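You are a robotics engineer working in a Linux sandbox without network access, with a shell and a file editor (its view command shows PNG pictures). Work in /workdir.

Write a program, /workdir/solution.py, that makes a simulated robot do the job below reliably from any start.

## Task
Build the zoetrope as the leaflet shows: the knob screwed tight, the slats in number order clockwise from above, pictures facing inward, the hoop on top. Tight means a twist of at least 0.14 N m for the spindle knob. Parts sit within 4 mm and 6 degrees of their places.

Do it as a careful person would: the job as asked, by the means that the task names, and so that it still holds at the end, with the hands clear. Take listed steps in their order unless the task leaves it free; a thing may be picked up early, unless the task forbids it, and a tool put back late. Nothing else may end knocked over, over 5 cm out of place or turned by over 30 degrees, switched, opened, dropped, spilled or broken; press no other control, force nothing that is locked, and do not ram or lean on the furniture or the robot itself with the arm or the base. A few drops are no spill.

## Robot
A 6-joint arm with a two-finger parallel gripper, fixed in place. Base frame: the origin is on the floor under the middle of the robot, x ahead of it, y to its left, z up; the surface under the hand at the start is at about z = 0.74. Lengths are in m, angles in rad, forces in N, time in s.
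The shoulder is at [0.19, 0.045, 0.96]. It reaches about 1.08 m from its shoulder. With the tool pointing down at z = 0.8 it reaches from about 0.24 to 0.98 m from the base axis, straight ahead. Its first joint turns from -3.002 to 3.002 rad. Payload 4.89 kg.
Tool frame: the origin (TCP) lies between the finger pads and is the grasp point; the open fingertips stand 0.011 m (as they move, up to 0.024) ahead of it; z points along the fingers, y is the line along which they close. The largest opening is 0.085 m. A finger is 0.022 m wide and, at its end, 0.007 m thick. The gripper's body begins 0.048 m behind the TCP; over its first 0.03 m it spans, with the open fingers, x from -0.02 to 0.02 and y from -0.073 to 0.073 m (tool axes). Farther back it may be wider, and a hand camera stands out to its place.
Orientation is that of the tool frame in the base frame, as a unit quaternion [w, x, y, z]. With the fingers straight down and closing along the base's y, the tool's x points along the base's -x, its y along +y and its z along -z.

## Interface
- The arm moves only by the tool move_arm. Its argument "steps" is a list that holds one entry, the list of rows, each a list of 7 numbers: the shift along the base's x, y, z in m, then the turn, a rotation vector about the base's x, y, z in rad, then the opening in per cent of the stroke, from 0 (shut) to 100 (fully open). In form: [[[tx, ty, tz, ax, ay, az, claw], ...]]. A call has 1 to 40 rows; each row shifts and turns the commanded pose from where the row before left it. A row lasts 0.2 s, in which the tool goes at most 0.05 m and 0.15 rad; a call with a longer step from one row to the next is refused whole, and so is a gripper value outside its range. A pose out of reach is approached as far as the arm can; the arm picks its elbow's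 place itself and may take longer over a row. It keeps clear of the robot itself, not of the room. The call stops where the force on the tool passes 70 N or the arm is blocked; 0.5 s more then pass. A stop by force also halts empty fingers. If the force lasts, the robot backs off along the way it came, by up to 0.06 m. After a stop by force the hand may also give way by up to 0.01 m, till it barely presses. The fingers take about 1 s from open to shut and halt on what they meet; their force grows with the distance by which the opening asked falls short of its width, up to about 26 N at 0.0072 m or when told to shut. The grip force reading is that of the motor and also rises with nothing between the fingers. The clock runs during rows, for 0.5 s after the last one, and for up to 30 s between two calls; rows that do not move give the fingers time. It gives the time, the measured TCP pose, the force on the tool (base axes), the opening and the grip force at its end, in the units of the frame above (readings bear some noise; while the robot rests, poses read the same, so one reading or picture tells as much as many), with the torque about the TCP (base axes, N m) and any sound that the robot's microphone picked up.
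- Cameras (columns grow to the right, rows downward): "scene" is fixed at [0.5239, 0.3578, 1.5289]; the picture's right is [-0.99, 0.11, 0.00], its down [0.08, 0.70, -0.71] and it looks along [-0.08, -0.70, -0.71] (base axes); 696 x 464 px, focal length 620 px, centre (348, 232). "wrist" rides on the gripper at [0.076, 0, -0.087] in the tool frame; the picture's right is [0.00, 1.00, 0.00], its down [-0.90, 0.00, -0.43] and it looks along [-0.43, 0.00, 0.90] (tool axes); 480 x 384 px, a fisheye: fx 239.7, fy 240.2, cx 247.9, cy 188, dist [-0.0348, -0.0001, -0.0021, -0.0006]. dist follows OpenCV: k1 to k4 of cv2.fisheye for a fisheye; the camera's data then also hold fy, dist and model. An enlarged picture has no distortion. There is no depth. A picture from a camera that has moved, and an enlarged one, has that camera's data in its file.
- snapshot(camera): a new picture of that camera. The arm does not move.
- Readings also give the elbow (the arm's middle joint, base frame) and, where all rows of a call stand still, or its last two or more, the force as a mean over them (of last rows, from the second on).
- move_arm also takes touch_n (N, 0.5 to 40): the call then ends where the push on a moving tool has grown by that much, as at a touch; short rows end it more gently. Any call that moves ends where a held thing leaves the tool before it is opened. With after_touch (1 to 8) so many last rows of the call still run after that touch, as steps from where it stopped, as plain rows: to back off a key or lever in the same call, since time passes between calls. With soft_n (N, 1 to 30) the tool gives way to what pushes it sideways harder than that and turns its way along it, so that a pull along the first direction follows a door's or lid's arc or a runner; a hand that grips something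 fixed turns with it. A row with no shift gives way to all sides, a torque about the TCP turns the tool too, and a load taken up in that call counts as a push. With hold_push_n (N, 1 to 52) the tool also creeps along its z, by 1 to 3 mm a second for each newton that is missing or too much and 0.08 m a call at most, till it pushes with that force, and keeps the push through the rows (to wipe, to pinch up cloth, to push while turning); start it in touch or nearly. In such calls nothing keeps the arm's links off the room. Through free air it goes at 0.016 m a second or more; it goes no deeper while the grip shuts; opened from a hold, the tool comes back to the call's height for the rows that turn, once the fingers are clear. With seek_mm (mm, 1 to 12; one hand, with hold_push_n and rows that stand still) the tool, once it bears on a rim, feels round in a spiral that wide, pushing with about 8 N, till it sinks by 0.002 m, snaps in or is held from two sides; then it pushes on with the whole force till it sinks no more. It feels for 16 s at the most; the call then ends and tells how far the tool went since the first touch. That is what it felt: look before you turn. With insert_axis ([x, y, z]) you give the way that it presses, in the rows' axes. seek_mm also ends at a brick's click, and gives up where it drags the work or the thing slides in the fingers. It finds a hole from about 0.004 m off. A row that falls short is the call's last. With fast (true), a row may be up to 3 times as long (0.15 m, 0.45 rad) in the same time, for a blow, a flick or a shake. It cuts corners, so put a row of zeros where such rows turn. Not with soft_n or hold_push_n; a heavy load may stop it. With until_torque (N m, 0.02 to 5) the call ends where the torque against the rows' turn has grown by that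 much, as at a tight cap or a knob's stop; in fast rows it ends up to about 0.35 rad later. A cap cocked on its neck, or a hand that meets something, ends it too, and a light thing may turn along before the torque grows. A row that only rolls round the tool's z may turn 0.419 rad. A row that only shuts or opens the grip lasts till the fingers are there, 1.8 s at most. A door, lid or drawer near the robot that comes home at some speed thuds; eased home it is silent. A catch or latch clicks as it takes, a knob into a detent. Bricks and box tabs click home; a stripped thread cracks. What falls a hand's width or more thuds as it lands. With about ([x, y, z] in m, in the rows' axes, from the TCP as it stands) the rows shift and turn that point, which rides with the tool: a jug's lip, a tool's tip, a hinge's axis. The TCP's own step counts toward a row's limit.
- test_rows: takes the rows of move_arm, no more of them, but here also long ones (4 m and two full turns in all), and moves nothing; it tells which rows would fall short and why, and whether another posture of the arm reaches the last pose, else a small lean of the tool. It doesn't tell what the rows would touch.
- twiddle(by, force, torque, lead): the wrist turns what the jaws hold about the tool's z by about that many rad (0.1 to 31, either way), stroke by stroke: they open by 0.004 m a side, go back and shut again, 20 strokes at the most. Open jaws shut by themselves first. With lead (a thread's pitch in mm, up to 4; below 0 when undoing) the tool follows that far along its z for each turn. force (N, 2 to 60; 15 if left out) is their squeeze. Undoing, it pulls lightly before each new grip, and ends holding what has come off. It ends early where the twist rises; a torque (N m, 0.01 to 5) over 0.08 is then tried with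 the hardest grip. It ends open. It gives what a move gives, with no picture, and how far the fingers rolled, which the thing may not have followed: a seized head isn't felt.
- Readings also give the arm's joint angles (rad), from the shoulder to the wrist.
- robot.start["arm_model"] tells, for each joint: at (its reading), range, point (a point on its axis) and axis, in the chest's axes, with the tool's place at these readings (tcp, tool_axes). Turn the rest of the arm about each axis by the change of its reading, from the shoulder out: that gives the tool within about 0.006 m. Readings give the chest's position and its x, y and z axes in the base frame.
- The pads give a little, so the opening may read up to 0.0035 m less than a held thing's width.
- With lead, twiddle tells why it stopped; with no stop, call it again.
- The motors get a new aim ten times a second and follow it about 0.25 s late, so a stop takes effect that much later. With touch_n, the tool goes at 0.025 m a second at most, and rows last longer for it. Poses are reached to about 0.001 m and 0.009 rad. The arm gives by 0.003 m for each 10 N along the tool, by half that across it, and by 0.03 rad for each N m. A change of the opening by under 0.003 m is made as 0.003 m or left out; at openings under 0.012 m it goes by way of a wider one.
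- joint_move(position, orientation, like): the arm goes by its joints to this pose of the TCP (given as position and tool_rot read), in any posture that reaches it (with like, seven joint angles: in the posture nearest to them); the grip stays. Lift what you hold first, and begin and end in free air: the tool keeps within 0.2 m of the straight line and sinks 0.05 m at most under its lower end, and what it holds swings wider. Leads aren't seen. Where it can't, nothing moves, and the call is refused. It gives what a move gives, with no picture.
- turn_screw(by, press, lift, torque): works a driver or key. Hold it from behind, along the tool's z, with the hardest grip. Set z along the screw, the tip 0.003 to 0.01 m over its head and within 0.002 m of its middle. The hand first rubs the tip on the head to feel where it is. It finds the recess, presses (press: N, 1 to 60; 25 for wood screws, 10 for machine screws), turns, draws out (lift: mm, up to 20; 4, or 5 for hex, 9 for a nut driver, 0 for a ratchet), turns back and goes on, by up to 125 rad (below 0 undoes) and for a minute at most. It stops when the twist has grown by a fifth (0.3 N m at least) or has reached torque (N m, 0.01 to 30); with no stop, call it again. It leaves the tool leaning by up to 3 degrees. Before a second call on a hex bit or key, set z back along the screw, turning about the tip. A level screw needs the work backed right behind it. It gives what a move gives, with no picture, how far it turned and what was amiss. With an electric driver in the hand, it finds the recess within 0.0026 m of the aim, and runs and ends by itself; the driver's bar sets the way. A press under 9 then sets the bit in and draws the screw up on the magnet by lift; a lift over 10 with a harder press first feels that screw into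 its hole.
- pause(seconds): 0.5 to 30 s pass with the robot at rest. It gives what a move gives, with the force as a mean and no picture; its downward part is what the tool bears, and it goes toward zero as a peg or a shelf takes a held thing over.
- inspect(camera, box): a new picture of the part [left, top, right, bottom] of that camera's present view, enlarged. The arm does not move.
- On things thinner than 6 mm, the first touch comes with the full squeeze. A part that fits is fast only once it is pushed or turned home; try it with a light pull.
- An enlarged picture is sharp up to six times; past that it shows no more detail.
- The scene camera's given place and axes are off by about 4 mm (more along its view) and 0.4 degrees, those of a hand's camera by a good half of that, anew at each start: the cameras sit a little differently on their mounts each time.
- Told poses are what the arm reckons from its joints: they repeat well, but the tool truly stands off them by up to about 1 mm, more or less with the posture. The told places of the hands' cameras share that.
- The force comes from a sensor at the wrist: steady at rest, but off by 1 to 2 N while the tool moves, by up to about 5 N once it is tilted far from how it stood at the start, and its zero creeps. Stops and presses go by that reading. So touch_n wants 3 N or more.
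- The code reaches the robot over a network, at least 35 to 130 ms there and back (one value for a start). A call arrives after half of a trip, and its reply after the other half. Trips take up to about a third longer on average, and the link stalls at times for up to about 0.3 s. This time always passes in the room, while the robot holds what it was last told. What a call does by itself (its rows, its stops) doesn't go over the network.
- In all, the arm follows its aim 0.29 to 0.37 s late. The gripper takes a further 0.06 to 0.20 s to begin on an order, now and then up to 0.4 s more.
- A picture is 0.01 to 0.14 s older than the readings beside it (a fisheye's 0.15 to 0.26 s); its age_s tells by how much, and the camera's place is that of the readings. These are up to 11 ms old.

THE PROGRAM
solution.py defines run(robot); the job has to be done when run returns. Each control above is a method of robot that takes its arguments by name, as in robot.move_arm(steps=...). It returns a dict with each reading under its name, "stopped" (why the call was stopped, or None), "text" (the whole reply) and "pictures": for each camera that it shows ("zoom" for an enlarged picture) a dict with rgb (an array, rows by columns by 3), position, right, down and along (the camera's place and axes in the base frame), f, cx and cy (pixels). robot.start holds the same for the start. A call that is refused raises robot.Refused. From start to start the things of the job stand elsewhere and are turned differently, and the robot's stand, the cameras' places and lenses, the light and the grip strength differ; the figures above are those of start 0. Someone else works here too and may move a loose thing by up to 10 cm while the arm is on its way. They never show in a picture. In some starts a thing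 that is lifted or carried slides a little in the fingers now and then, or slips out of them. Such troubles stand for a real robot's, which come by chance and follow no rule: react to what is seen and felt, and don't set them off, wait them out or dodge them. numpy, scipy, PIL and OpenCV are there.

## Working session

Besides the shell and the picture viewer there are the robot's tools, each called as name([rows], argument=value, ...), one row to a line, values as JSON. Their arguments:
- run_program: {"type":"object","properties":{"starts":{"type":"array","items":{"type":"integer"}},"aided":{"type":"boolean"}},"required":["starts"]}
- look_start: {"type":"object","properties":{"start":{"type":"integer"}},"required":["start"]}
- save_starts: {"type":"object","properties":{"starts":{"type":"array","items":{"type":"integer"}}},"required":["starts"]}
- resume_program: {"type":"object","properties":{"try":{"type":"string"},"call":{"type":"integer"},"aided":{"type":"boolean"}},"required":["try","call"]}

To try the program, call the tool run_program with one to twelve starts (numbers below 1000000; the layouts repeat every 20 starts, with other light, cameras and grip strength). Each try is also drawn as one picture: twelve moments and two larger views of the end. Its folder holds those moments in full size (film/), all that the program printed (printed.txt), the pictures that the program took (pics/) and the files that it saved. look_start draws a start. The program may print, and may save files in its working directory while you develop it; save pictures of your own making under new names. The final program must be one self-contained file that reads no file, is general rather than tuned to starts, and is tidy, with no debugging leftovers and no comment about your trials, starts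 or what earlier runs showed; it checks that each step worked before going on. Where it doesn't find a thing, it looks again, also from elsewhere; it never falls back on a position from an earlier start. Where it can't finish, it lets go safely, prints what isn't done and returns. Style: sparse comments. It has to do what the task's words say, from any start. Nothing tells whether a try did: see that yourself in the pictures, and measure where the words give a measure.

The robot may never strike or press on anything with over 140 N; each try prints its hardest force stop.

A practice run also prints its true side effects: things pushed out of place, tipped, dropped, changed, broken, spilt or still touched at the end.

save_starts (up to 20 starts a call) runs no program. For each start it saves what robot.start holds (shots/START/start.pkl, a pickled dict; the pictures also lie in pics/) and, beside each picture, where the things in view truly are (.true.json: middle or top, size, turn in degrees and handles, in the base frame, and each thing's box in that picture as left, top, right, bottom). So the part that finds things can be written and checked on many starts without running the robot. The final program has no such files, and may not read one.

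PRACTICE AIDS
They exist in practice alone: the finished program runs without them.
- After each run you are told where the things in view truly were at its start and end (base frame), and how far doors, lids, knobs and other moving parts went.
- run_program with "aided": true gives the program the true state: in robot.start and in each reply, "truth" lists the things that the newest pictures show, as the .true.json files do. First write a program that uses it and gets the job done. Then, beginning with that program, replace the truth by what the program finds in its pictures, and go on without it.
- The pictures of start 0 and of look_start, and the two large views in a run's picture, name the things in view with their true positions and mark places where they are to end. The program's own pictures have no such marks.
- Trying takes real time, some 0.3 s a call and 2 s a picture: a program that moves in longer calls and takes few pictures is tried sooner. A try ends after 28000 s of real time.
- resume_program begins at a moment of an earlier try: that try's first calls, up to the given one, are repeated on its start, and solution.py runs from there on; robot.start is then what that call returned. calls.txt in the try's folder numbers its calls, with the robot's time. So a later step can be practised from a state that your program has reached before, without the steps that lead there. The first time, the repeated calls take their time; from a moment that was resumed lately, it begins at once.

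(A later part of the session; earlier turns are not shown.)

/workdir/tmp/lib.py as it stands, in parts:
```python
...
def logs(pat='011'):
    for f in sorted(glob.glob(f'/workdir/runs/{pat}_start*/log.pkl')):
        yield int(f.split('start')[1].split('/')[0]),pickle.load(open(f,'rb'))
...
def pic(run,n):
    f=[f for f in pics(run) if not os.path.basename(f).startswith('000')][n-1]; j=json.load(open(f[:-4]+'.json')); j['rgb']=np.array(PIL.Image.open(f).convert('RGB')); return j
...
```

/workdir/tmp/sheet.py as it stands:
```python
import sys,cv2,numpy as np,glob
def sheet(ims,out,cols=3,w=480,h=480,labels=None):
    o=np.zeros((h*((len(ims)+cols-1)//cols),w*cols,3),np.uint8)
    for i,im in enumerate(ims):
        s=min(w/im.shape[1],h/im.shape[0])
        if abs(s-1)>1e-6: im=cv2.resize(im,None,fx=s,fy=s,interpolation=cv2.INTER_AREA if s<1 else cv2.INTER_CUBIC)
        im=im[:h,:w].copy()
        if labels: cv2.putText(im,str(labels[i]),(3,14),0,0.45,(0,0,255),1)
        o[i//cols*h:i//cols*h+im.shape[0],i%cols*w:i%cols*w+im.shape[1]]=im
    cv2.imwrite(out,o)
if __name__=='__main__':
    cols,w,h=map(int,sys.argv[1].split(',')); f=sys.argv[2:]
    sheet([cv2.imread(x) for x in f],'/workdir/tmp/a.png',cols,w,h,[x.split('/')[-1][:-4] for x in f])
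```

```bash
cd /workdir && sed -n 361,700p src/job.py; cat src/dev.py; cat src/x_drop.py; cat tmp/lib.py
```

```text
        note('SEAT CHECK FAILED')  #DEV

    def stack_ring(self, kind, seat):
        self.fetch_ring(kind, seat)
        self.release(SPINDLE_TIP + 0.045 - self.arm.p[2])
        self.check_ring(kind, seat)

    def stack_drum(self):
        centre, axis, _ = self.sight_drum()
        R = turn(swing(UP, axis)) @ down(bearing_of(centre))
        gripped = self.take(centre + (0.0015 + fingertip(2 * HUB_RADIUS)) * axis, R, 2 * HUB_RADIUS + 0.012, 2 * HUB_RADIUS, CLOSE_UP)
        foot, axis = self.in_hand(centre - DRUM_THICK * axis, axis, gripped)
        grip, seat = (foot * [1, 0, 1], axis), DRUM_FACE - DRUM_THICK
        yaw = self.carry_over(grip, SPINDLE_TIP + 0.02, seat)
        foot, axis = self.in_room(grip)
        view = self.look(around(foot + DRUM_THICK * axis, 0.09))
        centre, axis, _, share = find_drum(view, foot + DRUM_THICK * axis, 0.006, axis, lambda yaw: self.unhidden(drum_outline(foot + DRUM_THICK * axis, yaw)[0], view))
        note('in hand', np.round((self.in_hand(centre - DRUM_THICK * axis, axis)[0] - grip[0]) * 1e3, 1), np.round(axis @ self.arm.R - grip[1], 3), round(share, 2))  #DEV
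        if share > 0.5:
            grip = self.in_hand(centre - DRUM_THICK * axis, axis)
        self.thread(grip, yaw, seat, 0.005)
        self.release(0.1)
        due = at_height(self.base, DRUM_FACE)
        centre, axis, self.yaw, share = find_drum(self.look(around(due, 0.1)), due, 0.004)
        note('drum on', np.round((centre - due) * 1e3, 1), np.round(axis, 3), round(share, 2))  #DEV
        if share < 0.5 or abs(centre[2] - DRUM_FACE) > 0.003:
            raise Trouble("the drum floor is not on its seat")
        self.spare = self.drum - DRUM_THICK * UP
        self.drum, self.base = at_height(centre, DRUM_FACE), at_height(centre, BASE_RIM)

    def fingers(self):
        """A box round the fingers."""
        return self.arm.p - 0.025 * self.arm.R[:, 2], self.arm.R, np.array([0.013, self.arm.width / 2 + 0.025, 0.05])

    def unhidden(self, points, view):
        return ~hidden(points, view.p, [self.fingers()])

    def set_knob(self):
        self.fetch_ring(KNOB, KNOB_START)
        self.release(0.004)

    def tighten_knob(self):
        arm, tips = self.arm, KNOB.height / 2 - KNOB.depth + fingertip(2 * KNOB.radius)
        R = down(bearing_of(self.base))
        self.move((at_height(self.base, arm.p[2]), R), (at_height(self.base, KNOB_START + tips), R), step=0.02)
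        for _ in range(6):
            arm.read(self.robot.twiddle(by=25, force=15, torque=TWIST, lead=1.25))
            arm.aim, arm.claw = (arm.p, arm.R), 100 * arm.width / STROKE
            note('twiddle', arm.reply['fingers rolled'], arm.reply['stopped'], np.round(arm.p - at_height(self.base, tips), 4), arm.width)  #DEV
            if "torque asked for" in (arm.reply["stopped"] or ""):
                break
        else:
            raise Trouble("the knob does not come tight")
        arm.grip(2 * KNOB.radius + 0.012)
        self.move((at_height(arm.p, SPINDLE_TIP + 0.045), arm.R), step=0.02)
        self.check_ring(KNOB, KNOB_TIGHT)

    # The slats

    def face_rack(self, centre, facing):
        """A picture of the slats from their picture side."""
        for back in (0.09, 0.14, 0.2):
            poses = self.route(at_height(centre + back * heading(facing), 1.03), down(facing + np.pi, -2.5 * (back - 0.09)), 0.98)
            if poses:
                self.move(*poses, step=0.08, rest=True, opening=STROKE)
                return self.look(around(at_height(centre, 0.793), 0.17))
        raise Trouble("the arm cannot face the rack")

    def locate_rack(self, places):
        """Finds the rack by the slats in these places; gives a picture of them, or None."""
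        near = self.rack[0] if self.rack else self.hoop + 0.1 * unit(self.hoop * [1, 1, 0])
        for tile in [near] + self.tiles(near)[:5]:
            tile = at_height(tile, 0.79)
            score, centre, facing = rough_rack(Plan(self.overlook(tile, 0.36), self.grounds, tile, 0.4))
            note('rough rack', round(score, 2), centre, round(facing, 2))  #DEV
            if score > 0.25:
                view = self.face_rack(centre, facing)
                centre, facing, slats = fit_rack(view, *search_rack(view, centre, facing, places), places)
                if np.median([share for *_, share in slats.values()]) > 0.6:
                    self.rack = centre, facing
                    self.tall = self.tall[np.any(np.abs((self.tall - centre) @ slat_axes(facing))[:, :2] > [0.25, 0.13], 1)]
                    return view

    def read_rack(self):
        """Reads which number stands in which place, and makes the slot nearest to the rack the first."""
        view = self.locate_rack(range(12))
        if not view:
            raise Trouble("the rack is not to be seen")
        scores = np.array([number_scores(view, foot, axes) for foot, axes, _ in fit_rack(view, *self.rack, range(12))[2].values()])
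        places, numbers = linear_sum_assignment(-scores)
        note('rack', self.rack, numbers + 1, np.round(scores[places, numbers].min(), 2))  #DEV
        if np.median(scores[places, numbers]) < 0.55:
            raise Trouble("the numbers cannot be read")
        self.places = dict(zip(numbers, places))
        self.yaw = self.station() + wrap(12 * (self.yaw - self.station())) / 12

    def station(self):
        """The side of the drum at which the slats go in."""
        return bearing_of(self.rack[0] + 0.08 * heading(self.rack[1]) - self.drum)

    def in_rack(self, k, view):
        """The foot and the axes of slat k, checked by its number; None if it is not in its place."""
        *rack, slats = fit_rack(view, *self.rack, list(self.places.values()))
        foot, axes, share = slats[self.places[k]]
        scores = number_scores(view, foot, axes)
        note('slat', k + 1, np.round(foot, 4), round(share, 2), round(scores[k], 2), np.round((rack[0] - self.rack[0])[:2] * 1e3, 1))  #DEV
        if share > 0.55 and scores[k] > max(0.5, scores.max() - 0.1):
            self.rack = tuple(rack)
            return foot, slat_axes(rack[1])

    def sight_slat(self, k):
        found = k in self.places and self.in_rack(k, self.face_rack(*self.rack))
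        if not found and k in self.places and self.lost is None:
            view = self.locate_rack(list(self.places.values()))
            found = view and self.in_rack(k, view)
        return found or self.stand_up(k)

    def stand_up(self, k):
        raise Trouble("it is not to be seen")

    def slat_pose(self, grip, angle, out, over):
        """The pose that holds a slat by the drum, so far out from its slots and over its face; grip is its foot and axes in the tool frame."""
        R = slat_axes(angle + np.pi) @ grip[1].T
        return self.drum + (SLOT_CIRCLE + out) * heading(angle) + over * UP - R @ grip[0], R

    def take_slat(self, k):
        foot, axes = self.sight_slat(k)
        angle = self.yaw - k * np.pi / 6
        for lean, flip in [(lean, flip) for lean in (0, 0.2, -0.2, 0.35, -0.35, 0.5, -0.5) for flip in (0, np.pi)]:
            R = down(bearing_of(axes[:, 0]) + flip, lean)
            p = foot + (SLAT[2] - 0.012) * UP - 0.012 * R[:, 2]
            grip = (foot - p) @ R, R.T @ axes
            rolls = [self.arm.wrist(*self.slat_pose(grip, angle + d, 0, 0)) for d in (-0.1, 0.2, 0.5, 0.8)]
            poses = np.abs(rolls).max() < WRIST_RANGE and self.route(p + 0.1 * UP, R, OVER_SPINDLE)
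            if poses and self.arm.reaches(*poses, (p, R)):
                break
        else:
            raise Trouble("it is out of reach")
        self.move(*poses, step=0.08, opening=0.02)
        p1, R1 = self.take(p, R, 0.02, SLAT[1], 0)
        self.move((p + 0.1 * UP, R), step=0.03)
        note('lean', lean, round(flip))  #DEV
        return (foot - p1) @ R1 * [1, 0, 1] + [0, grip[0][1], 0], grip[1]

    def bring_slat(self, grip, angle):
        """Carries the slat out by the rack's front to the side of the drum; over the drum only where that is in the way."""
        start, turned = self.arm.aim
        p, R = self.slat_pose(grip, angle, 0.035, 0.025)
        ahead = (start - self.rack[0]) @ heading(self.rack[1])
        if abs(ahead) < 0.05 and apart(start, self.rack[0]) < 0.15:
            start = start + (0.075 - ahead) * heading(self.rack[1])
        if min(apart(start + s * (p - start), self.drum) for s in np.linspace(0, 0.9, 10)) < 0.1:
            start = at_height(start, p[2] + 0.075)
        self.move((start, turned), (at_height(p, max(start[2], p[2])), R), (p, R))

    def face_slot(self, k, grip):
        """Holds the slat beside its slot and sights both in one picture: the grip anew, and the slat's due foot and axes."""
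        arm = self.arm
        for _ in range(3):
            self.move(self.slat_pose(grip, self.yaw - k * np.pi / 6, 0.01, 0.02), step=0.02, rest=True)
            self.check_held()
            foot, axes = arm.p + arm.R @ grip[0], arm.R @ grip[1]
            view = self.look(around(self.drum + 0.03 * unit((foot - self.drum) * [1, 1, 0]), 0.07))
            foot, axes, share = fit_held_slat(view, foot, axes)
            if share > 0.5:
                grip = (foot - arm.p) @ arm.R, arm.R.T @ axes
            boxes = [slat_box(*slot_place(self.drum, self.yaw, j)) for j in self.standing]
            boxes += [slat_box(foot, axes), (self.drum + 0.018 * UP, np.eye(3), np.array([0.017, 0.017, 0.02])), self.fingers()]
            centre, yaw, slot, found = sight_slot(view, self.drum, self.yaw, k, boxes)
            note('drum', np.round((centre - self.drum) * 1e3, 2), round(wrap(yaw - self.yaw), 3))  #DEV
            if found > 0.5:
                near, self.yaw = abs(yaw - self.yaw) < 0.08, yaw
                if near:
                    return grip, slot, slot_place(centre, yaw, k)[1]
        raise Trouble("its slot is not clear")

    def insert(self, k, grip):
        """Lines the slat's foot up just over its slot and lowers it in; where it lands on the face, looks again."""
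        arm = self.arm
        for across, inward in NUDGES:
            grip, slot, upright = self.face_slot(k, grip)
            over, R = slot + upright @ [across, inward, SLOT_DEEP + 0.003], upright @ grip[1].T
            self.move((over + 0.012 * UP - R @ grip[0], R))
            arm.feel(over - R @ grip[0], R, 4)
            for _ in range(4):
                error = (over - arm.p - arm.R @ grip[0]) * [1, 1, 0]
                if np.all(np.abs(error @ upright) <= [0.0005, 0.0003, 1]):
                    break
                self.move((arm.aim[0] + error, R), step=0.005)
            was = (arm.p + arm.R @ grip[0] - slot) @ upright  #DEV
            arm.feel(arm.aim[0] + (slot[2] + 0.0015 - (arm.p + arm.R @ grip[0])[2]) * UP, R, 4, 0.002)
            short = (arm.p + arm.R @ grip[0] - slot)[2]
            note('insert', np.round(was * 1e3, 2), np.round((arm.p + arm.R @ grip[0] - slot) @ upright * 1e3, 2), np.round(arm.force, 1))  #DEV
            self.check_held()
            if short < 0.004:
                return
            self.move((arm.p + 0.015 * UP, R), step=0.01)
            if short > 0.009:
                grip = grip[0] - (short - 0.0075) * grip[1][:, 2], grip[1]
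        raise Trouble("it does not go into its slot")

    def turn_drum(self, angle):
        """Turns the drum by the slat that the fingers still hold."""
        p, R = self.arm.aim
        turns = [turn(a * UP) for a in np.linspace(0, angle, int(abs(angle) / 0.08) + 2)[1:]]
        self.move(*[(self.drum + T @ (p - self.drum), T @ R) for T in turns])
        self.yaw += angle

    def set_slat(self, k):
        grip = self.take_slat(k)
        self.bring_slat(grip, self.yaw - k * np.pi / 6)
        self.insert(k, grip)
        self.places.pop(k, None)
        if k < 11:
            self.turn_drum(np.clip(wrap(self.station() - self.yaw + (k + 1) * np.pi / 6), 0, 0.8))
        self.release(0.05)
        foot, axes = slot_place(self.drum, self.yaw, k)
        proud, share = fit_standing_slat(self.look(around(foot + SLAT[2] * UP, 0.03)), foot, axes)
        if share < 0.4 or proud > 0.005:
            raise Trouble("it does not stand in its slot")
        self.standing.add(k)
        self.lost = None

    def count_slats(self):
        """Looks which slots hold a slat, allowing that the drum has turned."""
        yaw, filled = standing_slats(self.over_drum(), self.drum)
        due = np.array([k in self.standing for k in range(12)])
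        turns = yaw - np.arange(12) * np.pi / 6
        best = max(range(12), key=lambda j: np.roll(filled, -j) @ due - 0.1 * abs(wrap(turns[j] - self.yaw)))
        note('count', filled * 1, round(wrap(turns[best] - self.yaw), 3))  #DEV
        self.yaw, self.standing = turns[best], set(np.flatnonzero(np.roll(filled, -best)))
        self.places = {k: place for k, place in self.places.items() if k not in self.standing}
        self.unsure = False

    def over_drum(self):
        """A picture from straight over the spindle."""
        yaw = bearing_of(self.drum)
        self.travel(at_height(self.drum + CAMERA_AT[0] * heading(yaw), 1.05), down(yaw), rest=True, opening=STROKE)
        return self.look(around(at_height(self.drum, SLAT_TOP), 0.1))

    def set_slats(self, count):
        if not self.places and not self.standing:
            self.read_rack()
        if self.unsure:
            self.count_slats()
        for k in sorted(set(range(count)) - self.standing):
            self.set_slat(k)

    # The hoop

    def sight_hoop(self):
        for tile in [None, self.hoop] + self.tiles(self.hoop):
            if tile is not None:
                hoops = self.find_large(self.overlook(tile, 0.26), tile, 0.3)[2]
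                if not hoops:
                    continue
                self.hoop = hoops[0]
            view, top = self.overlook(self.hoop, 0.12, 0.97), at_height(self.hoop, MAT + HOOP_HEIGHT)
            top += search([view], lambda _: join(circle(top, HOOP_OUTER), circle(top, HOOP_INNER)), 0.03, 0.002)[1]
            top, axis, share = fit_circle(view, top, UP, HOOP_OUTER, [0.005, 0.005, 0.004, 0.02, 0.02], (8, 4, 2, 2))
            note('hoop', top, np.round(axis, 3), round(share, 2))  #DEV
            if share > 0.6:
                self.hoop = top
                return top, axis
        raise Trouble("the hoop is not to be seen")

    def set_hoop(self):
        arm, (top, axis) = self.arm, self.sight_hoop()
        wall, seat = HOOP_OUTER - HOOP_INNER, SLAT_TOP + HOOP_LID
        for angle in sorted(np.arange(12) * np.pi / 6, key=lambda a: -apart(top + 0.08 * heading(a), self.rack[0])):
            R = turn(swing(UP, axis)) @ min((down(angle + s * np.pi / 2) for s in (1, -1)), key=lambda R: abs(arm.wrist(top, R)))
            p = top + turn(swing(UP, axis)) @ ((HOOP_OUTER - wall / 2) * heading(angle) + (fingertip(wall) + 0.0015 - HOOP_HEIGHT) * UP)
            poses = self.route(p, R, OVER_SPINDLE)
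            if poses:
                break
        else:
            raise Trouble("the hoop is out of reach")
        grip = self.in_hand(top, axis, self.take(p, R, wall + 0.018, wall))
        yaw = self.carry_over(grip, seat + 0.035, seat)
        top, axis = self.in_room(grip)
        view = self.look(around(top, 0.095))
        top, axis, share = fit_circle(view, top, axis, HOOP_OUTER, [0.004, 0.004, 0.004, 0.05, 0.05], (20, 10, 5, 3, 2))
        note('in hand', np.round((self.in_hand(top, axis)[0] - grip[0]) * 1e3, 1), np.round(axis @ self.arm.R - grip[1], 3), round(share, 2))  #DEV
        if share > 0.35:
            grip = self.in_hand(top, axis)
        self.move(self.over_spindle(grip, yaw, seat + 0.016))
        self.lower(*self.over_spindle(grip, yaw, seat), 0.002)
        self.release(0.04)
        due = at_height(self.base, seat)
        top, axis, share = fit_circle(self.overlook(due, 0.11, seat + 0.18), due, UP, HOOP_OUTER, [0.004, 0.004, 0.004, 0.05, 0.05], (12, 6, 3, 2))
        note('hoop on', np.round((top - due) * 1e3, 1), np.round(axis, 3), round(share, 2))  #DEV


def run(robot):
    job = Job(robot)
    steps = [("finding the parts", job.get_bearings),
             ("the column", partial(job.stack_ring, COLUMN, 0.7575)),
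             ("the lower collar", partial(job.stack_ring, COLLAR, 0.7875)),
             ("the bearing", partial(job.stack_ring, BEARING, 0.7955)),
             ("the drum floor", job.stack_drum),
             ("the upper collar", partial(job.stack_ring, COLLAR, 0.834)),
             ("the knob", job.set_knob),
             ("tightening the knob", job.tighten_knob),
             *[(f"slat {n}", partial(job.set_slats, n)) for n in range(1, 13)],
             ("the hoop", job.set_hoop)]
    steps = dev_steps(job, steps)  #DEV
    for i, (name, step) in enumerate(steps):
        for _ in range(4):
            try:
                note('==', name, round(job.arm.reply['clock']))  #DEV
                step()
                break
            except (Trouble, robot.Refused) as trouble:
                print(f"Trouble with {name}: {trouble}")
                job.let_go()
        else:
            print("Not done:", ", ".join(name for name, _ in steps[i:]))
            return
    print("The zoetrope is built.")
import pickle,time
np.set_printoptions(suppress=True,linewidth=200,precision=4)
_LOG=[]; _N=[0,0]; _T0=time.time()
def note(*a):
    _LOG.append(f'[c{_N[0]} p{_N[1]}] '+' '.join(str(x) for x in a)); open('notes.txt','a').write(_LOG[-1]+'\n')
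class _Robot:
    def __init__(s,r): s.r=r; s.start=r.start; s.Refused=r.Refused
    def __getattr__(s,k):
        f=getattr(s.r,k)
        def g(**a):
            _N[0]+=1; o=f(**a); _N[1]+=k in('inspect','snapshot')
            if o.get('stopped') and 'touch_n' not in a and k!='twiddle': note('STOPPED',k,o['stopped'])
            return o
        return g
def dev_steps(job,steps):
    job.robot=job.arm.robot=_Robot(job.robot); out=[]
    if STATE:
        import base64; d=pickle.loads(base64.b64decode(STATE)); d['spots']=[Spot(p,{[x for x in LOOKS if x.name==k][0]:v for k,v in c.items()},e) for p,c,e in d['spots']]; job.__dict__.update(d)
    for i,(n,f) in enumerate(steps):
        def g(f=f,i=i):
            d={k:v for k,v in job.__dict__.items() if k not in('robot','arm')}; d['spots']=[(s.place,{k.name:v for k,v in s.costs.items()},s.examined) for s in d['spots']]
            pickle.dump(d,open(f'state{i}.pkl','wb')); f()
        if i in STEPS: out.append((n,g))
    return out
# dev: drop some slats on their way, take pictures
import pickle
DROPS={1:.35,3:.6,5:.8,6:1.1,8:.15,10:1.3}
_set=Job.set_slat; _DATA=[]
def _drop(self,k,s):
    arm=self.arm; grip=self.take_slat(k); a=self.yaw-k*np.pi/6
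    if s>1:
        self.bring_slat(grip,a); self.move(self.slat_pose(grip,a,0.01 if s<1.2 else -0.002,0.02 if s<1.2 else 0.006)); arm.grip(0.02)
    else:
        go=arm.go
        def cut(*poses,**o):
            rows=arm.rows(poses,0.048,0.36); n=max(1,int(s*len(rows)))
            for r in rows[n-1:]: r[6]=24.
            arm.claw=24.; arm.send(rows[:n+3],fast=True); return True
        arm.go=cut; self.bring_slat(grip,a); del arm.go
    self.taken=None; self.lost=arm.p; arm.go((at_height(arm.p,max(arm.p[2],0.97)),arm.R))
def set_slat(self,k):
    if k not in DROPS: return _set(self,k)
    _drop(self,k,DROPS.pop(k)); self.places.pop(k); self.standing.add(k)
    c=at_height(self.lost,0.76); self.arm.claw=100.
    for h,r in((1.1,0.2),):
        self.overlook(c,r,h); T=self.robot.snapshot(camera='wrist').get('truth'); _DATA.append(dict(k=k,lost=c,n=_N[1]-1,truth=T,drum=self.drum,yaw=self.yaw,standing=set(self.standing),places=dict(self.places),rack=self.rack))
    pickle.dump(_DATA,open('log.pkl','wb'))
    self.standing.discard(k); GONE.add(k)
GONE=set()
def set_slats(self,count):
    if not self.places and not self.standing: self.read_rack()
    if self.unsure or count==12: self.count_slats()
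    k=count-1
    if k not in self.standing and k not in GONE: set_slat(self,k)
Job.set_slats=set_slats
import sys,pickle,glob,time,json
sys.path.insert(0,'/workdir/tmp')
from sheet import sheet
import os
note=print
for f in ('core','vision','job'):
    if os.path.exists(f'/workdir/src/{f}.py'): exec(compile(open(f'/workdir/src/{f}.py').read(),f'/workdir/src/{f}.py','exec'))
np.set_printoptions(suppress=True,linewidth=170,precision=4)
def logs(pat='011'):
    for f in sorted(glob.glob(f'/workdir/runs/{pat}_start*/log.pkl')):
        yield int(f.split('start')[1].split('/')[0]),pickle.load(open(f,'rb'))
def draw(v,*outs,crop=None,scale=1):
    im=np.clip(v.image[...,::-1],0,255).astype(np.uint8).copy()
    if scale!=1: im=cv2.resize(im,None,fx=scale,fy=scale,interpolation=cv2.INTER_CUBIC)
    for o,col in zip(outs,[(0,0,255),(255,0,0),(0,255,0),(255,0,255)]*9):
        for p in (v.pixel(o[0][o[2]])+.5)*scale-.5: cv2.circle(im,tuple(int(round(q*16)) for q in np.clip(p,-999,9999)),20,col,-1,shift=4)
    if crop is not None:
        c=((v.pixel(crop[0]))*scale).astype(int); h=int(crop[1]*scale); im=cv2.copyMakeBorder(im,h,h,h,h,0)[max(c[1],0):c[1]+2*h,max(c[0],0):c[0]+2*h]
    return im
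import PIL.Image
def pics(run):
    return sorted(glob.glob(f'/workdir/runs/{run}/pics/*.png'))
def pic(run,n):
    f=[f for f in pics(run) if not os.path.basename(f).startswith('000')][n-1]; j=json.load(open(f[:-4]+'.json')); j['rgb']=np.array(PIL.Image.open(f).convert('RGB')); return j
def state(run,i): return pickle.load(open(f'/workdir/runs/{run}/state{i}.pkl','rb'))
import re
def shot(run,n):
    """picture n as the program saw it, with tcp p and R"""
    j=pic(run,n); txt=open(f'/workdir/runs/{run}/notes.txt').read(); m=re.search(rf' p{n}\] pic (\[.*?\])',txt)
    if m: j['p']=np.array(eval(m.group(1))); j['R']=camera_axes(j)@CAMERA_AXES.T; j['position']=j['p']+j['R']@CAMERA_AT
    return j
```

run_program(starts=[41,43,49], aided=true)

```text
start 41: the program ran to its end; ended at 488 s after 401 calls; force stops 0; side effects: none; picture: runs/020_start41/film.png
truly, at the start (base frame, m): wooden column middle [0.348, -0.243, 0.755], turned 8.0 degrees; brass collar middle [0.754, -0.174, 0.752], turned 43.0 degrees; ball bearing middle [0.689, -0.29, 0.752], turned -150.0 degrees; drum floor middle [0.61, -0.115, 0.762], turned 42.0 degrees; brass collar middle [0.548, -0.303, 0.752], turned -29.0 degrees; picture slat middle [0.284, -0.694, 0.793], turned -141.0 degrees; picture slat middle [0.284, -0.623, 0.793], turned -141.0 degrees; picture slat middle [0.214, -0.751, 0.793], turned -141.0 degrees; picture slat middle [0.145, -0.737, 0.793], turned -141.0 degrees; picture slat middle [0.214, -0.68, 0.793], turned -141.0 degrees; picture slat middle [0.249, -0.722, 0.793], turned -141.0 degrees; picture slat middle [0.318, -0.594, 0.793], turned -141.0 degrees; picture slat middle [0.319, -0.665, 0.793], turned -141.0 degrees; picture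 slat middle [0.179, -0.708, 0.793], turned -141.0 degrees; picture slat middle [0.18, -0.779, 0.793], turned -141.0 degrees; picture slat middle [0.249, -0.651, 0.793], turned -141.0 degrees
truly, at the end (base frame, m): brass collar middle [0.754, -0.174, 0.752], turned 43.0 degrees; drum floor middle [0.403, -0.41, 0.819], turned -165.0 degrees; picture slat middle [0.422, -0.341, 0.854], turned -15.0 degrees; picture slat middle [0.225, -0.525, 0.75], turned -154.0 degrees; picture slat middle [0.475, -0.391, 0.854], turned -75.0 degrees; picture slat middle [0.261, -0.472, 0.75], turned 155.0 degrees; picture slat middle [0.457, -0.464, 0.854], turned -135.0 degrees; picture slat middle [0.273, -0.468, 0.752], turned 172.0 degrees; picture slat middle [0.296, -0.352, 0.742], turned -2.0 degrees; picture slat middle [0.35, -0.463, 0.854], turned 135.0 degrees; picture slat middle [0.136, -0.658, 0.761], turned -148.0 degrees; picture slat middle [0.333, -0.391, 0.854], turned 75.0 degrees; picture slat middle [0.352, -0.359, 0.854], turned 45.0 degrees; picture slat middle [0.385, -0.339, 0.854], turned 15.0 degrees; top hoop middle [0.122, -0.56, 0.755], turned 99.0 degrees; spindle knob middle [0.722, -0.329, 0.747], turned 32.0 degrees
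The zoetrope is built.

start 43: the program ran to its end; ended at 432 s after 373 calls; force stops 0; side effects: none; picture: runs/020_start43/film.png
truly, at the start (base frame, m): wooden column middle [0.549, -0.418, 0.763], turned -37.0 degrees; brass collar middle [0.678, -0.276, 0.752], turned 135.0 degrees; ball bearing middle [0.695, -0.341, 0.752], turned 174.0 degrees; drum floor middle [0.512, -0.278, 0.762], turned -133.0 degrees; brass collar middle [0.273, -0.45, 0.744], turned -80.0 degrees; picture slat middle [0.25, -0.791, 0.793], turned -135.0 degrees; picture slat middle [0.243, -0.721, 0.793], turned -135.0 degrees; picture slat middle [0.187, -0.855, 0.793], turned -135.0 degrees; picture slat middle [0.116, -0.848, 0.793], turned -135.0 degrees; picture slat middle [0.18, -0.784, 0.793], turned -135.0 degrees; picture slat middle [0.219, -0.823, 0.793], turned -135.0 degrees; picture slat middle [0.275, -0.689, 0.793], turned -135.0 degrees; picture slat middle [0.282, -0.76, 0.793], turned -135.0 degrees; picture slat middle [0.148, -0.816, 0.793], turned -135.0 degrees; picture slat middle [0.155, -0.887, 0.793], turned -135.0 degrees; picture slat middle [0.212, -0.753, 0.793], turned -135.0 degrees
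truly, at the end (base frame, m): brass collar middle [0.678, -0.276, 0.752], turned 135.0 degrees; drum floor middle [0.367, -0.517, 0.819], turned 46.0 degrees; picture slat middle [0.386, -0.445, 0.854], turned -14.0 degrees; picture slat middle [0.168, -0.646, 0.75], turned -136.0 degrees; picture slat middle [0.439, -0.497, 0.854], turned -74.0 degrees; picture slat middle [0.257, -0.619, 0.749], turned 149.0 degrees; picture slat middle [0.42, -0.569, 0.854], turned -134.0 degrees; picture slat middle [0.216, -0.542, 0.746], turned -163.0 degrees; picture slat middle [0.243, -0.491, 0.742], turned 46.0 degrees; picture slat middle [0.314, -0.571, 0.854], turned 136.0 degrees; picture slat middle [0.297, -0.499, 0.854], turned 76.0 degrees; picture slat middle [0.314, -0.465, 0.854], turned 46.0 degrees; picture slat middle [0.348, -0.446, 0.854], turned 16.0 degrees; top hoop middle [0.023, -0.705, 0.755], turned 97.0 degrees; spindle knob middle [0.748, -0.396, 0.747], turned -130.0 degrees; zoetrope foot middle [0.368, -0.516, 0.799], turned -135.0 degrees
The zoetrope is built.

start 49: the program ran to its end; ended at 534 s after 418 calls; force stops 0; side effects: none; picture: runs/020_start49/film.png
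truly, at the start (base frame, m): wooden column middle [0.499, -0.441, 0.763], turned 103.0 degrees; brass collar middle [0.624, -0.247, 0.752], turned -70.0 degrees; ball bearing middle [0.614, -0.408, 0.744], turned -8.0 degrees; drum floor middle [0.439, -0.24, 0.762], turned 49.0 degrees; brass collar middle [0.196, -0.37, 0.744], turned 76.0 degrees; picture slat middle [0.134, -0.762, 0.793], turned -132.0 degrees; picture slat middle [0.122, -0.692, 0.793], turned -132.0 degrees; picture slat middle [0.074, -0.829, 0.793], turned -132.0 degrees; picture slat middle [0.003, -0.826, 0.793], turned -132.0 degrees; picture slat middle [0.063, -0.759, 0.793], turned -132.0 degrees; picture slat middle [0.104, -0.796, 0.793], turned -132.0 degrees; picture slat middle [0.152, -0.658, 0.793], turned -132.0 degrees; picture slat middle [0.163, -0.728, 0.793], turned -132.0 degrees; picture slat middle [0.033, -0.793, 0.793], turned -132.0 degrees; picture slat middle [0.044, -0.863, 0.793], turned -132.0 degrees; picture slat middle [0.092, -0.725, 0.793], turned -132.0 degrees
truly, at the end (base frame, m): brass collar middle [0.624, -0.247, 0.752], turned -70.0 degrees; drum floor middle [0.259, -0.478, 0.819], turned -163.0 degrees; picture slat middle [0.277, -0.405, 0.854], turned -13.0 degrees; picture slat middle [0.149, -0.527, 0.742], turned 177.0 degrees; picture slat middle [0.332, -0.457, 0.854], turned -73.0 degrees; picture slat middle [0.124, -0.558, 0.749], turned 167.0 degrees; picture slat middle [0.314, -0.529, 0.854], turned -133.0 degrees; picture slat middle [0.15, -0.537, 0.75], turned 106.0 degrees; picture slat middle [0.142, -0.453, 0.744], turned -42.0 degrees; picture slat middle [0.209, -0.532, 0.854], turned 137.0 degrees; picture slat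 middle [-0.007, -0.756, 0.757], turned -131.0 degrees; picture slat middle [0.187, -0.462, 0.854], turned 77.0 degrees; picture slat middle [0.193, -0.384, 0.742], turned 102.0 degrees; picture slat middle [0.237, -0.407, 0.854], turned 17.0 degrees; top hoop middle [-0.084, -0.631, 0.755], turned -55.0 degrees; spindle knob middle [0.581, -0.33, 0.755], turned 105.0 degrees
Trouble with the column: it does not go home
The zoetrope is built.
```

```bash
cd /workdir && for s in 41 43 49; do echo "#### $s"; grep -v '] pic' runs/020_start$s/notes.txt | grep -E 'insert|ASTRAY|STOPPED|count|==|stands' | grep -v '== slat' | cut -c1-130 | awk 'NR>5' | head -50; done
```

```text
#### 41
[c72 p19] == the bearing 103
[c100 p26] STOPPED move_arm stopped in row 5: it sank and bears again, or is held from two sides; the commanded pose is now the me
[c104 p27] == the drum floor 154
[c119 p29] STOPPED move_arm stopped in row 5: it sank and bears again, or is held from two sides; the commanded pose is now the me
[c150 p34] insert [ 0.69 -0.32 14.52] [ 0.86 -0.06  1.82] [0.1 0.  1.2]
[c154 p35] stands [ 0.59 -2.07 -3.01] 0.67
[c193 p40] insert [-0.34  0.02 14.42] [-0.51  0.17  2.02] [0.4 0.4 0.2]
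[c197 p41] stands [ 0.35  0.52 -3.11] 0.96
[c234 p46] insert [ 0.5  -0.19 15.24] [ 0.6  -0.19  1.34] [0.  0.6 0.3]
[c238 p47] stands [-0.55  0.32 -3.24] 0.83
[c295 p55] ASTRAY [-1.9  0.4  0.8] {} clock: 369.0
[c298 p55] insert [ 0.17  0.01 14.53] [ 0.17 -0.13  1.73] [0.3 0.  0.3]
[c302 p56] stands [-1.11  0.12 -0.79] 1.0
[c342 p61] insert [ 0.1  -0.8  14.31] [-0.05 -0.25  2.01] [0.3 0.3 0.6]
[c346 p62] stands [-0.89  0.57 -0.43] 0.96
[c369 p66] stands [-0.19 -0.33 -0.23] 1.0
[c369 p66] stands [ 3.42  5.4  -4.35] 0.42
[c369 p66] stands [ 0.39  1.17 -0.61] 0.71
[c369 p66] stands [-2.83  5.52 -4.64] 0.25
[c369 p66] stands [ 2.83  5.75 -4.94] 0.21
[c369 p66] stands [1.34 0.59 0.71] 0.79
[c369 p66] stands [ 5.91  2.47 -5.46] 0.5
[c369 p66] stands [0.43 2.61 5.28] 0.25
[c369 p66] stands [ 0.9   2.92 -2.57] 0.79
[c369 p66] stands [ 5.35  2.83 -3.82] 0.17
[c369 p66] stands [-0.14  0.24 -1.01] 0.96
[c369 p66] stands [-0.    6.1  -4.48] 0.21
[c369 p66] count [1 0 1 0 0 1 0 0 1 0 1 0] -0.017
[c391 p68] insert [-0.54  0.47 15.07] [-0.29  0.09  6.77] [-0.3  0.8  0. ]
[c398 p69] insert [-0.1   0.18 15.72] [ 0.09 -0.29  0.62] [ 0.1 -0.1  1. ]
[c401 p70] stands [-1.93  0.34 -0.6 ] 0.92
#### 43
[c71 p19] == the bearing 93
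[c89 p22] STOPPED move_arm stopped in row 5: it sank and bears again, or is held from two sides; the commanded pose is now the mea
[c93 p23] == the drum floor 125
[c112 p26] ASTRAY [-0.   1.6 -1.4] {'fast': True} clock: 148.0
[c116 p27] ASTRAY [-0.2 -2.2  1.1] {'fast': True} clock: 151.9
[c136 p30] insert [-0.01  0.22 14.89] [-0.15  0.08  1.39] [0.1 1.2 0.1]
[c140 p31] stands [ 1.14 -1.71 -2.97] 0.71
[c176 p36] insert [-0.13  0.27 14.9 ] [-0.2   0.39  1.6 ] [0.7 0.6 0.3]
[c180 p37] stands [ 0.37 -1.2  -2.7 ] 0.67
[c216 p42] insert [-0.48 -0.07 15.73] [-0.14 -0.18  0.83] [1.2 0.5 0.1]
[c220 p43] stands [ 0.03  0.19 -3.09] 0.83
[c280 p51] insert [-0.71 -0.8  15.38] [-0.39 -0.28  1.88] [1.2 0.  0.9]
[c284 p52] stands [-1.68 -3.28 -0.38] 0.54
[c324 p57] ASTRAY [-0.8 -1.6  1. ] {'touch_n': 4} clock: 377.2
[c324 p57] insert [ 0.31  0.07 15.5 ] [0.69 0.31 1.8 ] [1.1 1.1 1.2]
[c328 p58] stands [-0.76  1.64 -0.1 ] 0.92
[c351 p62] stands [-0.91 -0.42  0.38] 1.0
[c351 p62] stands [ 2.81  5.47 -4.74] 0.42
[c351 p62] stands [-0.55 -0.66 -0.16] 1.0
[c351 p62] stands [ 3.2   5.34 -6.79] 0.46
[c351 p62] stands [-5.52  2.9   4.69] 0.29
[c351 p62] stands [-0.16 -2.61 -4.84] 0.71
[c351 p62] stands [-3.3   6.72 -1.3 ] 0.42
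[c351 p62] stands [0.09 0.35 0.07] 0.79
[c351 p62] stands [-0.4  -4.27 -1.34] 0.74
[c351 p62] stands [ 5.39  2.72 -3.85] 0.12
[c351 p62] stands [-0.96  4.04 -0.71] 1.0
[c351 p62] stands [ 1.51  5.62 -3.97] 0.38
[c351 p62] count [1 0 1 0 0 1 0 1 1 0 1 0] -0.004
[c370 p64] insert [-0.14  0.12 14.49] [-0.16  0.08  0.99] [0.6 0.4 0.9]
[c373 p65] stands [-1.33 -0.05 -0.84] 0.88
#### 49
[c54 p14] == the column 78
[c76 p18] == the lower collar 113
[c94 p21] STOPPED move_arm stopped in row 5: it sank and bears again, or is held from two sides; the commanded pose is now the mea
[c98 p22] == the bearing 152
[c121 p27] STOPPED move_arm stopped in row 5: it sank and bears again, or is held from two sides; the commanded pose is now the me
[c127 p29] == the drum floor 199
[c142 p31] STOPPED move_arm stopped in row 5: it sank and bears again, or is held from two sides; the commanded pose is now the me
[c144 p31] STOPPED move_arm stopped in row 5: it sank and bears again, or is held from two sides; the commanded pose is now the me
[c156 p35] stands [-0.   2.8  6. ] 0.0
[c156 p35] stands [ 1.46  6.27 -4.9 ] 0.17
[c156 p35] stands [-1.46  6.4  -5.04] 0.25
[c156 p35] stands [-2.  4. 12.] 0.0
[c156 p35] stands [ 1.46  6.3  -4.91] 0.21
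[c156 p35] stands [-1.46  6.43 -5.04] 0.17
[c156 p35] stands [ 2.8   2.2  -2.25] 0.04
[c156 p35] stands [ 1.46  6.7  -5.35] 0.12
[c156 p35] stands [-1.46  6.81 -5.48] 0.17
[c156 p35] stands [-3.2 -3.6  8. ] 0.0
[c156 p35] stands [ 1.46  6.68 -5.37] 0.17
[c156 p35] stands [-1.46  6.51 -5.18] 0.21
[c156 p35] count [0 0 0 0 0 0 0 0 0 0 0 0] -0.009
[c178 p37] insert [-0.13 -0.53 14.04] [-0.1  -0.09  1.34] [0.7 0.8 0.8]
[c182 p38] stands [ 0.34 -3.2  -2.58] 0.67
[c222 p43] insert [-0.49 -0.28 14.15] [-0.15 -0.17  1.65] [0.1 0.2 0.5]
[c226 p44] stands [-1.74 -4.57  1.63] 0.5
[c266 p49] insert [ 0.08 -0.48 14.85] [-0.6   0.44  1.05] [-0.1  0.6  1. ]
[c270 p50] stands [ 0.93 -2.17 -2.76] 0.79
[c326 p58] insert [-0.21  0.03 14.79] [-0.45 -0.11  1.39] [0.1 0.4 0.6]
[c330 p59] stands [-1.81  1.02 -0.87] 1.0
[c367 p64] insert [-0.2   0.19 15.23] [-0.06 -0.14  1.53] [-0.5  0.8  0.1]
[c371 p65] stands [-1.96  2.65 -0.54] 0.83
[c394 p69] stands [-1.07 -4.56 -0.36] 1.0
[c394 p69] stands [ 3.19  5.77 -5.08] 0.42
[c394 p69] stands [-0.26 -0.44  0.45] 1.0
[c394 p69] stands [ 3.28  5.54 -7.34] 0.42
[c394 p69] stands [-4.19  5.86 -6.85] 0.33
[c394 p69] stands [-0.4   1.46  0.02] 0.71
[c394 p69] stands [0.85 2.81 6.67] 0.12
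[c394 p69] stands [-1.04 -0.1  -4.28] 0.58
[c394 p69] stands [-4.44  1.5   0.98] 0.2
[c394 p69] stands [-0.56  6.23 -5.63] 0.42
[c394 p69] stands [-1.63 -4.56 -1.2 ] 0.83
[c394 p69] stands [ 4.39  1.23 -3.97] 0.12
[c394 p69] count [1 0 1 0 0 1 0 1 0 0 1 0] -0.006
[c415 p71] insert [ 0.24 -0.03 14.94] [ 0.33 -0.1   2.04] [-0.1  0.3  0.3]
[c418 p72] stands [-1.5  -2.59 -1.06] 0.67
```

View /workdir/runs/020_start41/film.png

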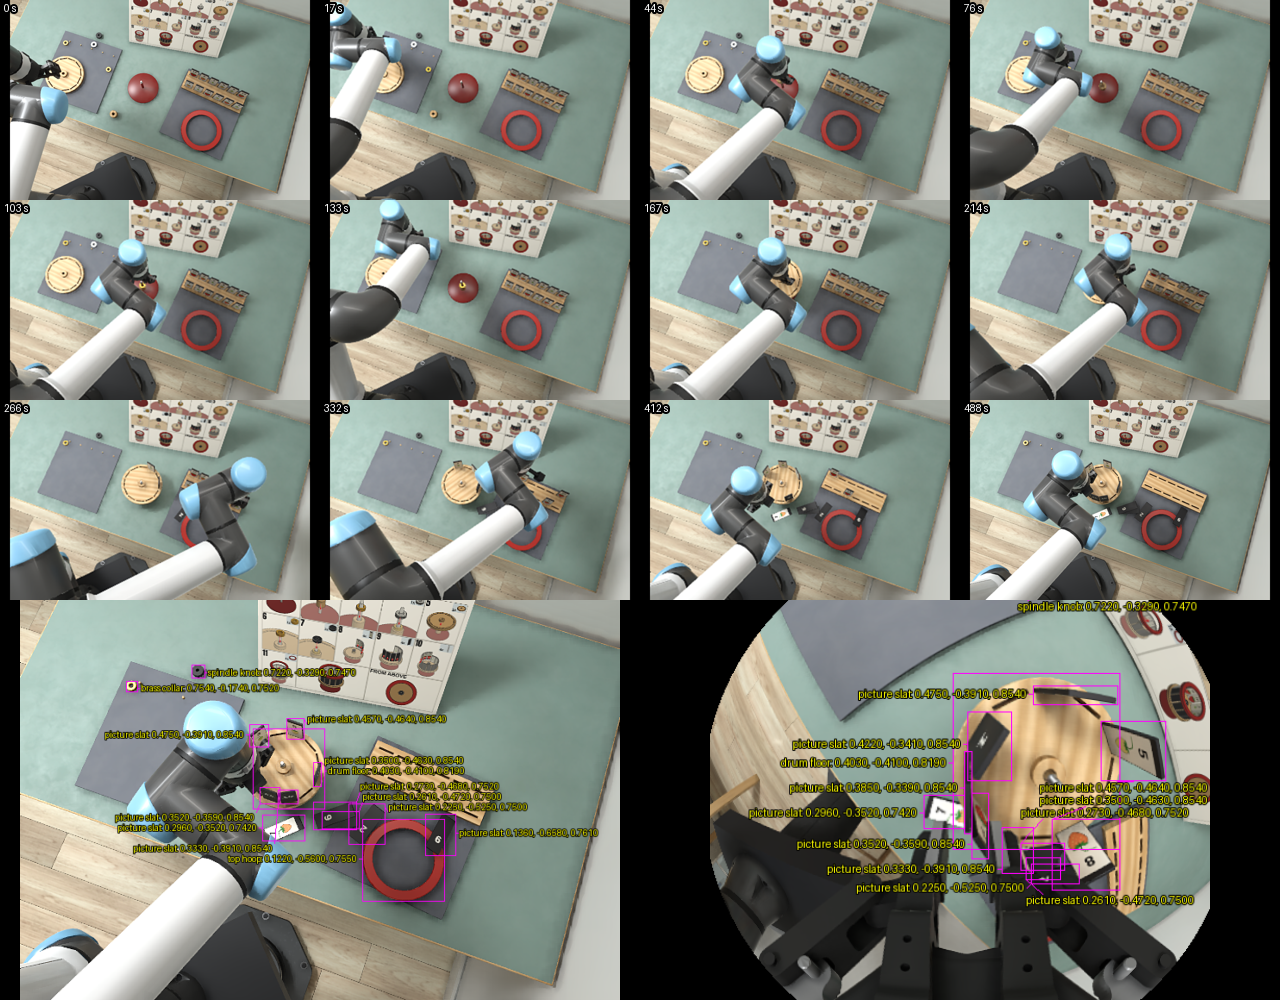

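```bash
cd /workdir && grep -v '] pic' runs/020_start49/notes.txt | cut -c1-190 | sed -n 5,40p; echo; grep -v '] pic' runs/020_start41/notes.txt | cut -c1-150 | grep -E 'lower|in hand|tip|drum on|seat|seek'
```

```text
[c13 p5] spots [([0.198, -0.37], [26, 2, 99, 99]), ([0.613, -0.406], [21, 8, 1, 28]), ([0.581, -0.33], [20, 7, 0, 10]), ([0.623, -0.248], [5, 2, 21, 44]), ([0.51, -0.461], [0, 8, 33, 49]), (
[c16 p6] drum [array([ 0.4386, -0.2385,  0.7679]), array([-0.0031,  0.0011,  1.    ]), np.float64(0.33791564550633774)] 0.9768518518518519
[c27 p11] tip - rim [-0.5   0.75]
[c27 p11] fix [-0.0013 -0.001   0.0045  0.0008  0.0002 -0.0027] [ 0.2617 -0.4811  0.7457] [ 0.4388 -0.2398  0.7633] 1.0
[c27 p11] == the column 25
[c32 p13] examine [0.41 0.24 0.22 0.27] [ 0.4991 -0.4453  0.7625] [0.   0.35 0.94]
[c33 p13] grasp 0.03 yaw -1.58 lean -0.35 crowd 0.0
[c37 p13] grip 0.0308 [-0.3 -0.4  0. ] [0.1 0.5 1.3]
[c42 p14] in hand [ 5.2 -1.   0. ] [-0.045  0.004  0.001] 0.19
[c44 p14] lower [-0.2 -0.4 86.7] [-0.2 -0.2  0.9]
[c45 p14] STOPPED move_arm stopped in row 5: it sank and bears again, or is held from two sides; the commanded pose is now the measured one
[c45 p14] seek [-0.2 -6.  68.6] [-0.  -0.5  6.8] stopped in row 5: it sank and bears again, or is held from two sides; the commanded pose is now the measured one
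[c46 p14] lower [-0.2 -6.  68.5] [ 0.3 -0.3  0.7]
[c47 p14] STOPPED move_arm stopped in row 5: it sank and bears again, or is held from two sides; the commanded pose is now the measured one
[c47 p14] seek [-1.  -4.8 68.3] [0.8 1.5 8.1] stopped in row 5: it sank and bears again, or is held from two sides; the commanded pose is now the measured one
[c48 p14] lower [-0.9 -4.8 68.4] [0.7 0.7 0.7]
[c49 p14] STOPPED move_arm stopped in row 5: it sank and bears again, or is held from two sides; the commanded pose is now the measured one
[c49 p14] seek [-0.5 -4.4 67.9] [0.4 1.4 7.6] stopped in row 5: it sank and bears again, or is held from two sides; the commanded pose is now the measured one
[c54 p14] == the column 78
[c59 p16] examine [0.81 0.21 0.25 0.3 ] [ 0.499  -0.4408  0.7614] [-0.  0.  1.]
[c60 p16] grasp 0.0 yaw -1.05 lean 0.0 crowd 0.0
[c64 p16] grip 0.0308 [ 0.4 -0.5  0.3] [0.5 0.1 0.9]
[c69 p17] in hand [ 1.4 -0.3 -0. ] [ 0.002 -0.004 -0.   ] 0.67
[c71 p17] lower [-0.3  0.1 84.4] [0.2 0.9 0.5]
[c72 p17] seek [-1.1  1.9  5.2] [0.1 0.8 1.8] None
[c76 p18] seat [-1.1  0.5 -1. ] 0.66
[c76 p18] == the lower collar 113
[c81 p20] examine [0.18 0.85 0.37 0.38] [ 0.1953 -0.3704  0.7439] [0.02 0.   1.  ]
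[c82 p20] grasp 0.0 yaw -1.57 lean 0.0 crowd 0.0
[c86 p20] grip 0.0231 [ 0.4  0.8 -0.2] [0.3 0.5 0.4]
[c91 p21] in hand [ 0.6 -0.3  0. ] [ 0.003 -0.005  0.   ] 0.85
[c93 p21] lower [-0.3  1.1 53.3] [ 0.2  0.1 -0.1]
[c94 p21] STOPPED move_arm stopped in row 5: it sank and bears again, or is held from two sides; the commanded pose is now the measured one
[c94 p21] seek [-2.4  2.2 -0.2] [0.3 0.7 5. ] stopped in row 5: it sank and bears again, or is held from two sides; the commanded pose is now the measured one
[c98 p22] seat [-2.   1.2 -1.7] 0.79
[c98 p22] == the bearing 152

[c27 p11] tip - rim [-0.25  0.5 ]
[c42 p14] in hand [ 1.  -0.1  0. ] [ 0.007 -0.004  0.   ] 0.65
[c44 p14] lower [-0.1  0.1 67.8] [0.4 0.1 0.2]
[c45 p14] seek [-0.3  0.9 -0.1] [-1.9  2.5  2.8] None
[c49 p15] seat [-0.3  0.1  0.2] 0.64
[c49 p15] == the lower collar 65
[c65 p18] in hand [ 0.8 -0.2  0. ] [-0.001  0.003  0.   ] 0.83
[c67 p18] lower [-0.2  0.  53.5] [0.6 0.5 0.3]
[c68 p18] seek [-1.5  0.3 -0. ] [-0.   1.2  4.5] stopped in row 5: it sank and bears again, or is held from two sides; the commanded pose is now the m
[c72 p19] seat [-1.  -0.4 -0.5] 0.76
[c97 p26] in hand [ 0.7 -0.2 -0. ] [-0.003  0.006  0.   ] 0.7
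[c99 p26] lower [ 0.   0.3 45.4] [-0.4  1.2 -0.1]
[c100 p26] seek [-1.7  0.2  0.2] [-0.9  0.8  4.8] stopped in row 5: it sank and bears again, or is held from two sides; the commanded pose is now the 
[c104 p27] seat [-0.7 -0.5 -1. ] 0.76
[c116 p29] in hand [-0.1 -0.3  0.2] [ 0.001 -0.003 -0.   ] 1.0
[c118 p29] lower [ 0.1  0.1 35.9] [ 0.6  0.2 -2. ]
[c119 p29] seek [-1.2  0.8 -0.4] [-0.6  1.6  3.1] stopped in row 5: it sank and bears again, or is held from two sides; the commanded pose is now the 
[c122 p30] drum on [-0.8  0.4 -0.3] [-0.001  0.002  1.   ] 0.98
```

```bash
cd /workdir && cat tmp/sheet.py; cat > tmp/d1.py <<'E'
from lib import *
ims=[]
for s,L in logs('020'):
    for d in L:
        j=pic(f'020_start{s}',d['n']); im=j['rgb'][...,::-1].copy(); cv2.putText(im,f"{s} k{d['k']}",(5,20),0,.7,(0,255,255),2); ims.append(cv2.resize(im,(320,320),interpolation=cv2.INTER_AREA))
        print(s,d['k'],d['n'],np.round(d['lost'],3),j['rgb'].shape,round(j['f']))
print(L[0]['truth'][:2])
cv2.imwrite('tmp/a.png',np.vstack([np.hstack(ims[i:i+6]) for i in range(0,18,6)]))
E
python3 tmp/d1.py
```

```text
import sys,cv2,numpy as np,glob
def sheet(ims,out,cols=3,w=480,h=480,labels=None):
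    o=np.zeros((h*((len(ims)+cols-1)//cols),w*cols,3),np.uint8)
    for i,im in enumerate(ims):
        s=min(w/im.shape[1],h/im.shape[0])
        if abs(s-1)>1e-6: im=cv2.resize(im,None,fx=s,fy=s,interpolation=cv2.INTER_AREA if s<1 else cv2.INTER_CUBIC)
        im=im[:h,:w].copy()
        if labels: cv2.putText(im,str(labels[i]),(3,14),0,0.45,(0,0,255),1)
        o[i//cols*h:i//cols*h+im.shape[0],i%cols*w:i%cols*w+im.shape[1]]=im
    cv2.imwrite(out,o)
if __name__=='__main__':
    cols,w,h=map(int,sys.argv[1].split(',')); f=sys.argv[2:]
    sheet([cv2.imread(x) for x in f],'/workdir/tmp/a.png',cols,w,h,[x.split('/')[-1][:-4] for x in f])
41 1 37 [ 0.312 -0.509  0.76 ] (480, 480, 3) 480
41 3 43 [ 0.308 -0.467  0.76 ] (480, 480, 3) 475
41 5 49 [ 0.298 -0.441  0.76 ] (480, 480, 3) 475
41 6 52 [ 0.32  -0.391  0.76 ] (480, 480, 3) 472
41 8 58 [ 0.209 -0.554  0.76 ] (480, 480, 3) 499
41 10 64 [ 0.351 -0.36   0.76 ] (480, 480, 3) 470
43 1 33 [ 0.275 -0.613  0.76 ] (480, 480, 3) 499
43 3 39 [ 0.273 -0.572  0.76 ] (480, 480, 3) 498
43 5 45 [ 0.262 -0.548  0.76 ] (480, 480, 3) 500
43 6 48 [ 0.285 -0.496  0.76 ] (480, 480, 3) 486
43 8 54 [ 0.173 -0.664  0.76 ] (480, 480, 3) 486
43 10 60 [ 0.314 -0.468  0.76 ] (480, 480, 3) 478
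49 1 40 [ 0.165 -0.579  0.76 ] (480, 480, 3) 487
49 3 46 [ 0.166 -0.536  0.76 ] (480, 480, 3) 490
49 5 52 [ 0.155 -0.511  0.76 ] (480, 480, 3) 490
49 6 55 [ 0.177 -0.461  0.76 ] (480, 480, 3) 497
49 8 61 [ 0.052 -0.649  0.76 ] (480, 480, 3) 471
49 10 67 [ 0.204 -0.43   0.76 ] (480, 480, 3) 495
[{'name': 'wooden column', 'centre': [0.259, -0.48, 0.773], 'size': [0.032, 0.032, 0.03], 'yaw': 76.0, 'tilt': 0, 'foot_top_z': [0.758, 0.788]}, {'name': 'brass collar', 'centre': [0.624, -0.247, 0.752], 'size': [0.024, 0.024, 0.008], 'yaw': -70.0, 'tilt': 0, 'foot_top_z': [0.748, 0.756]}]
```

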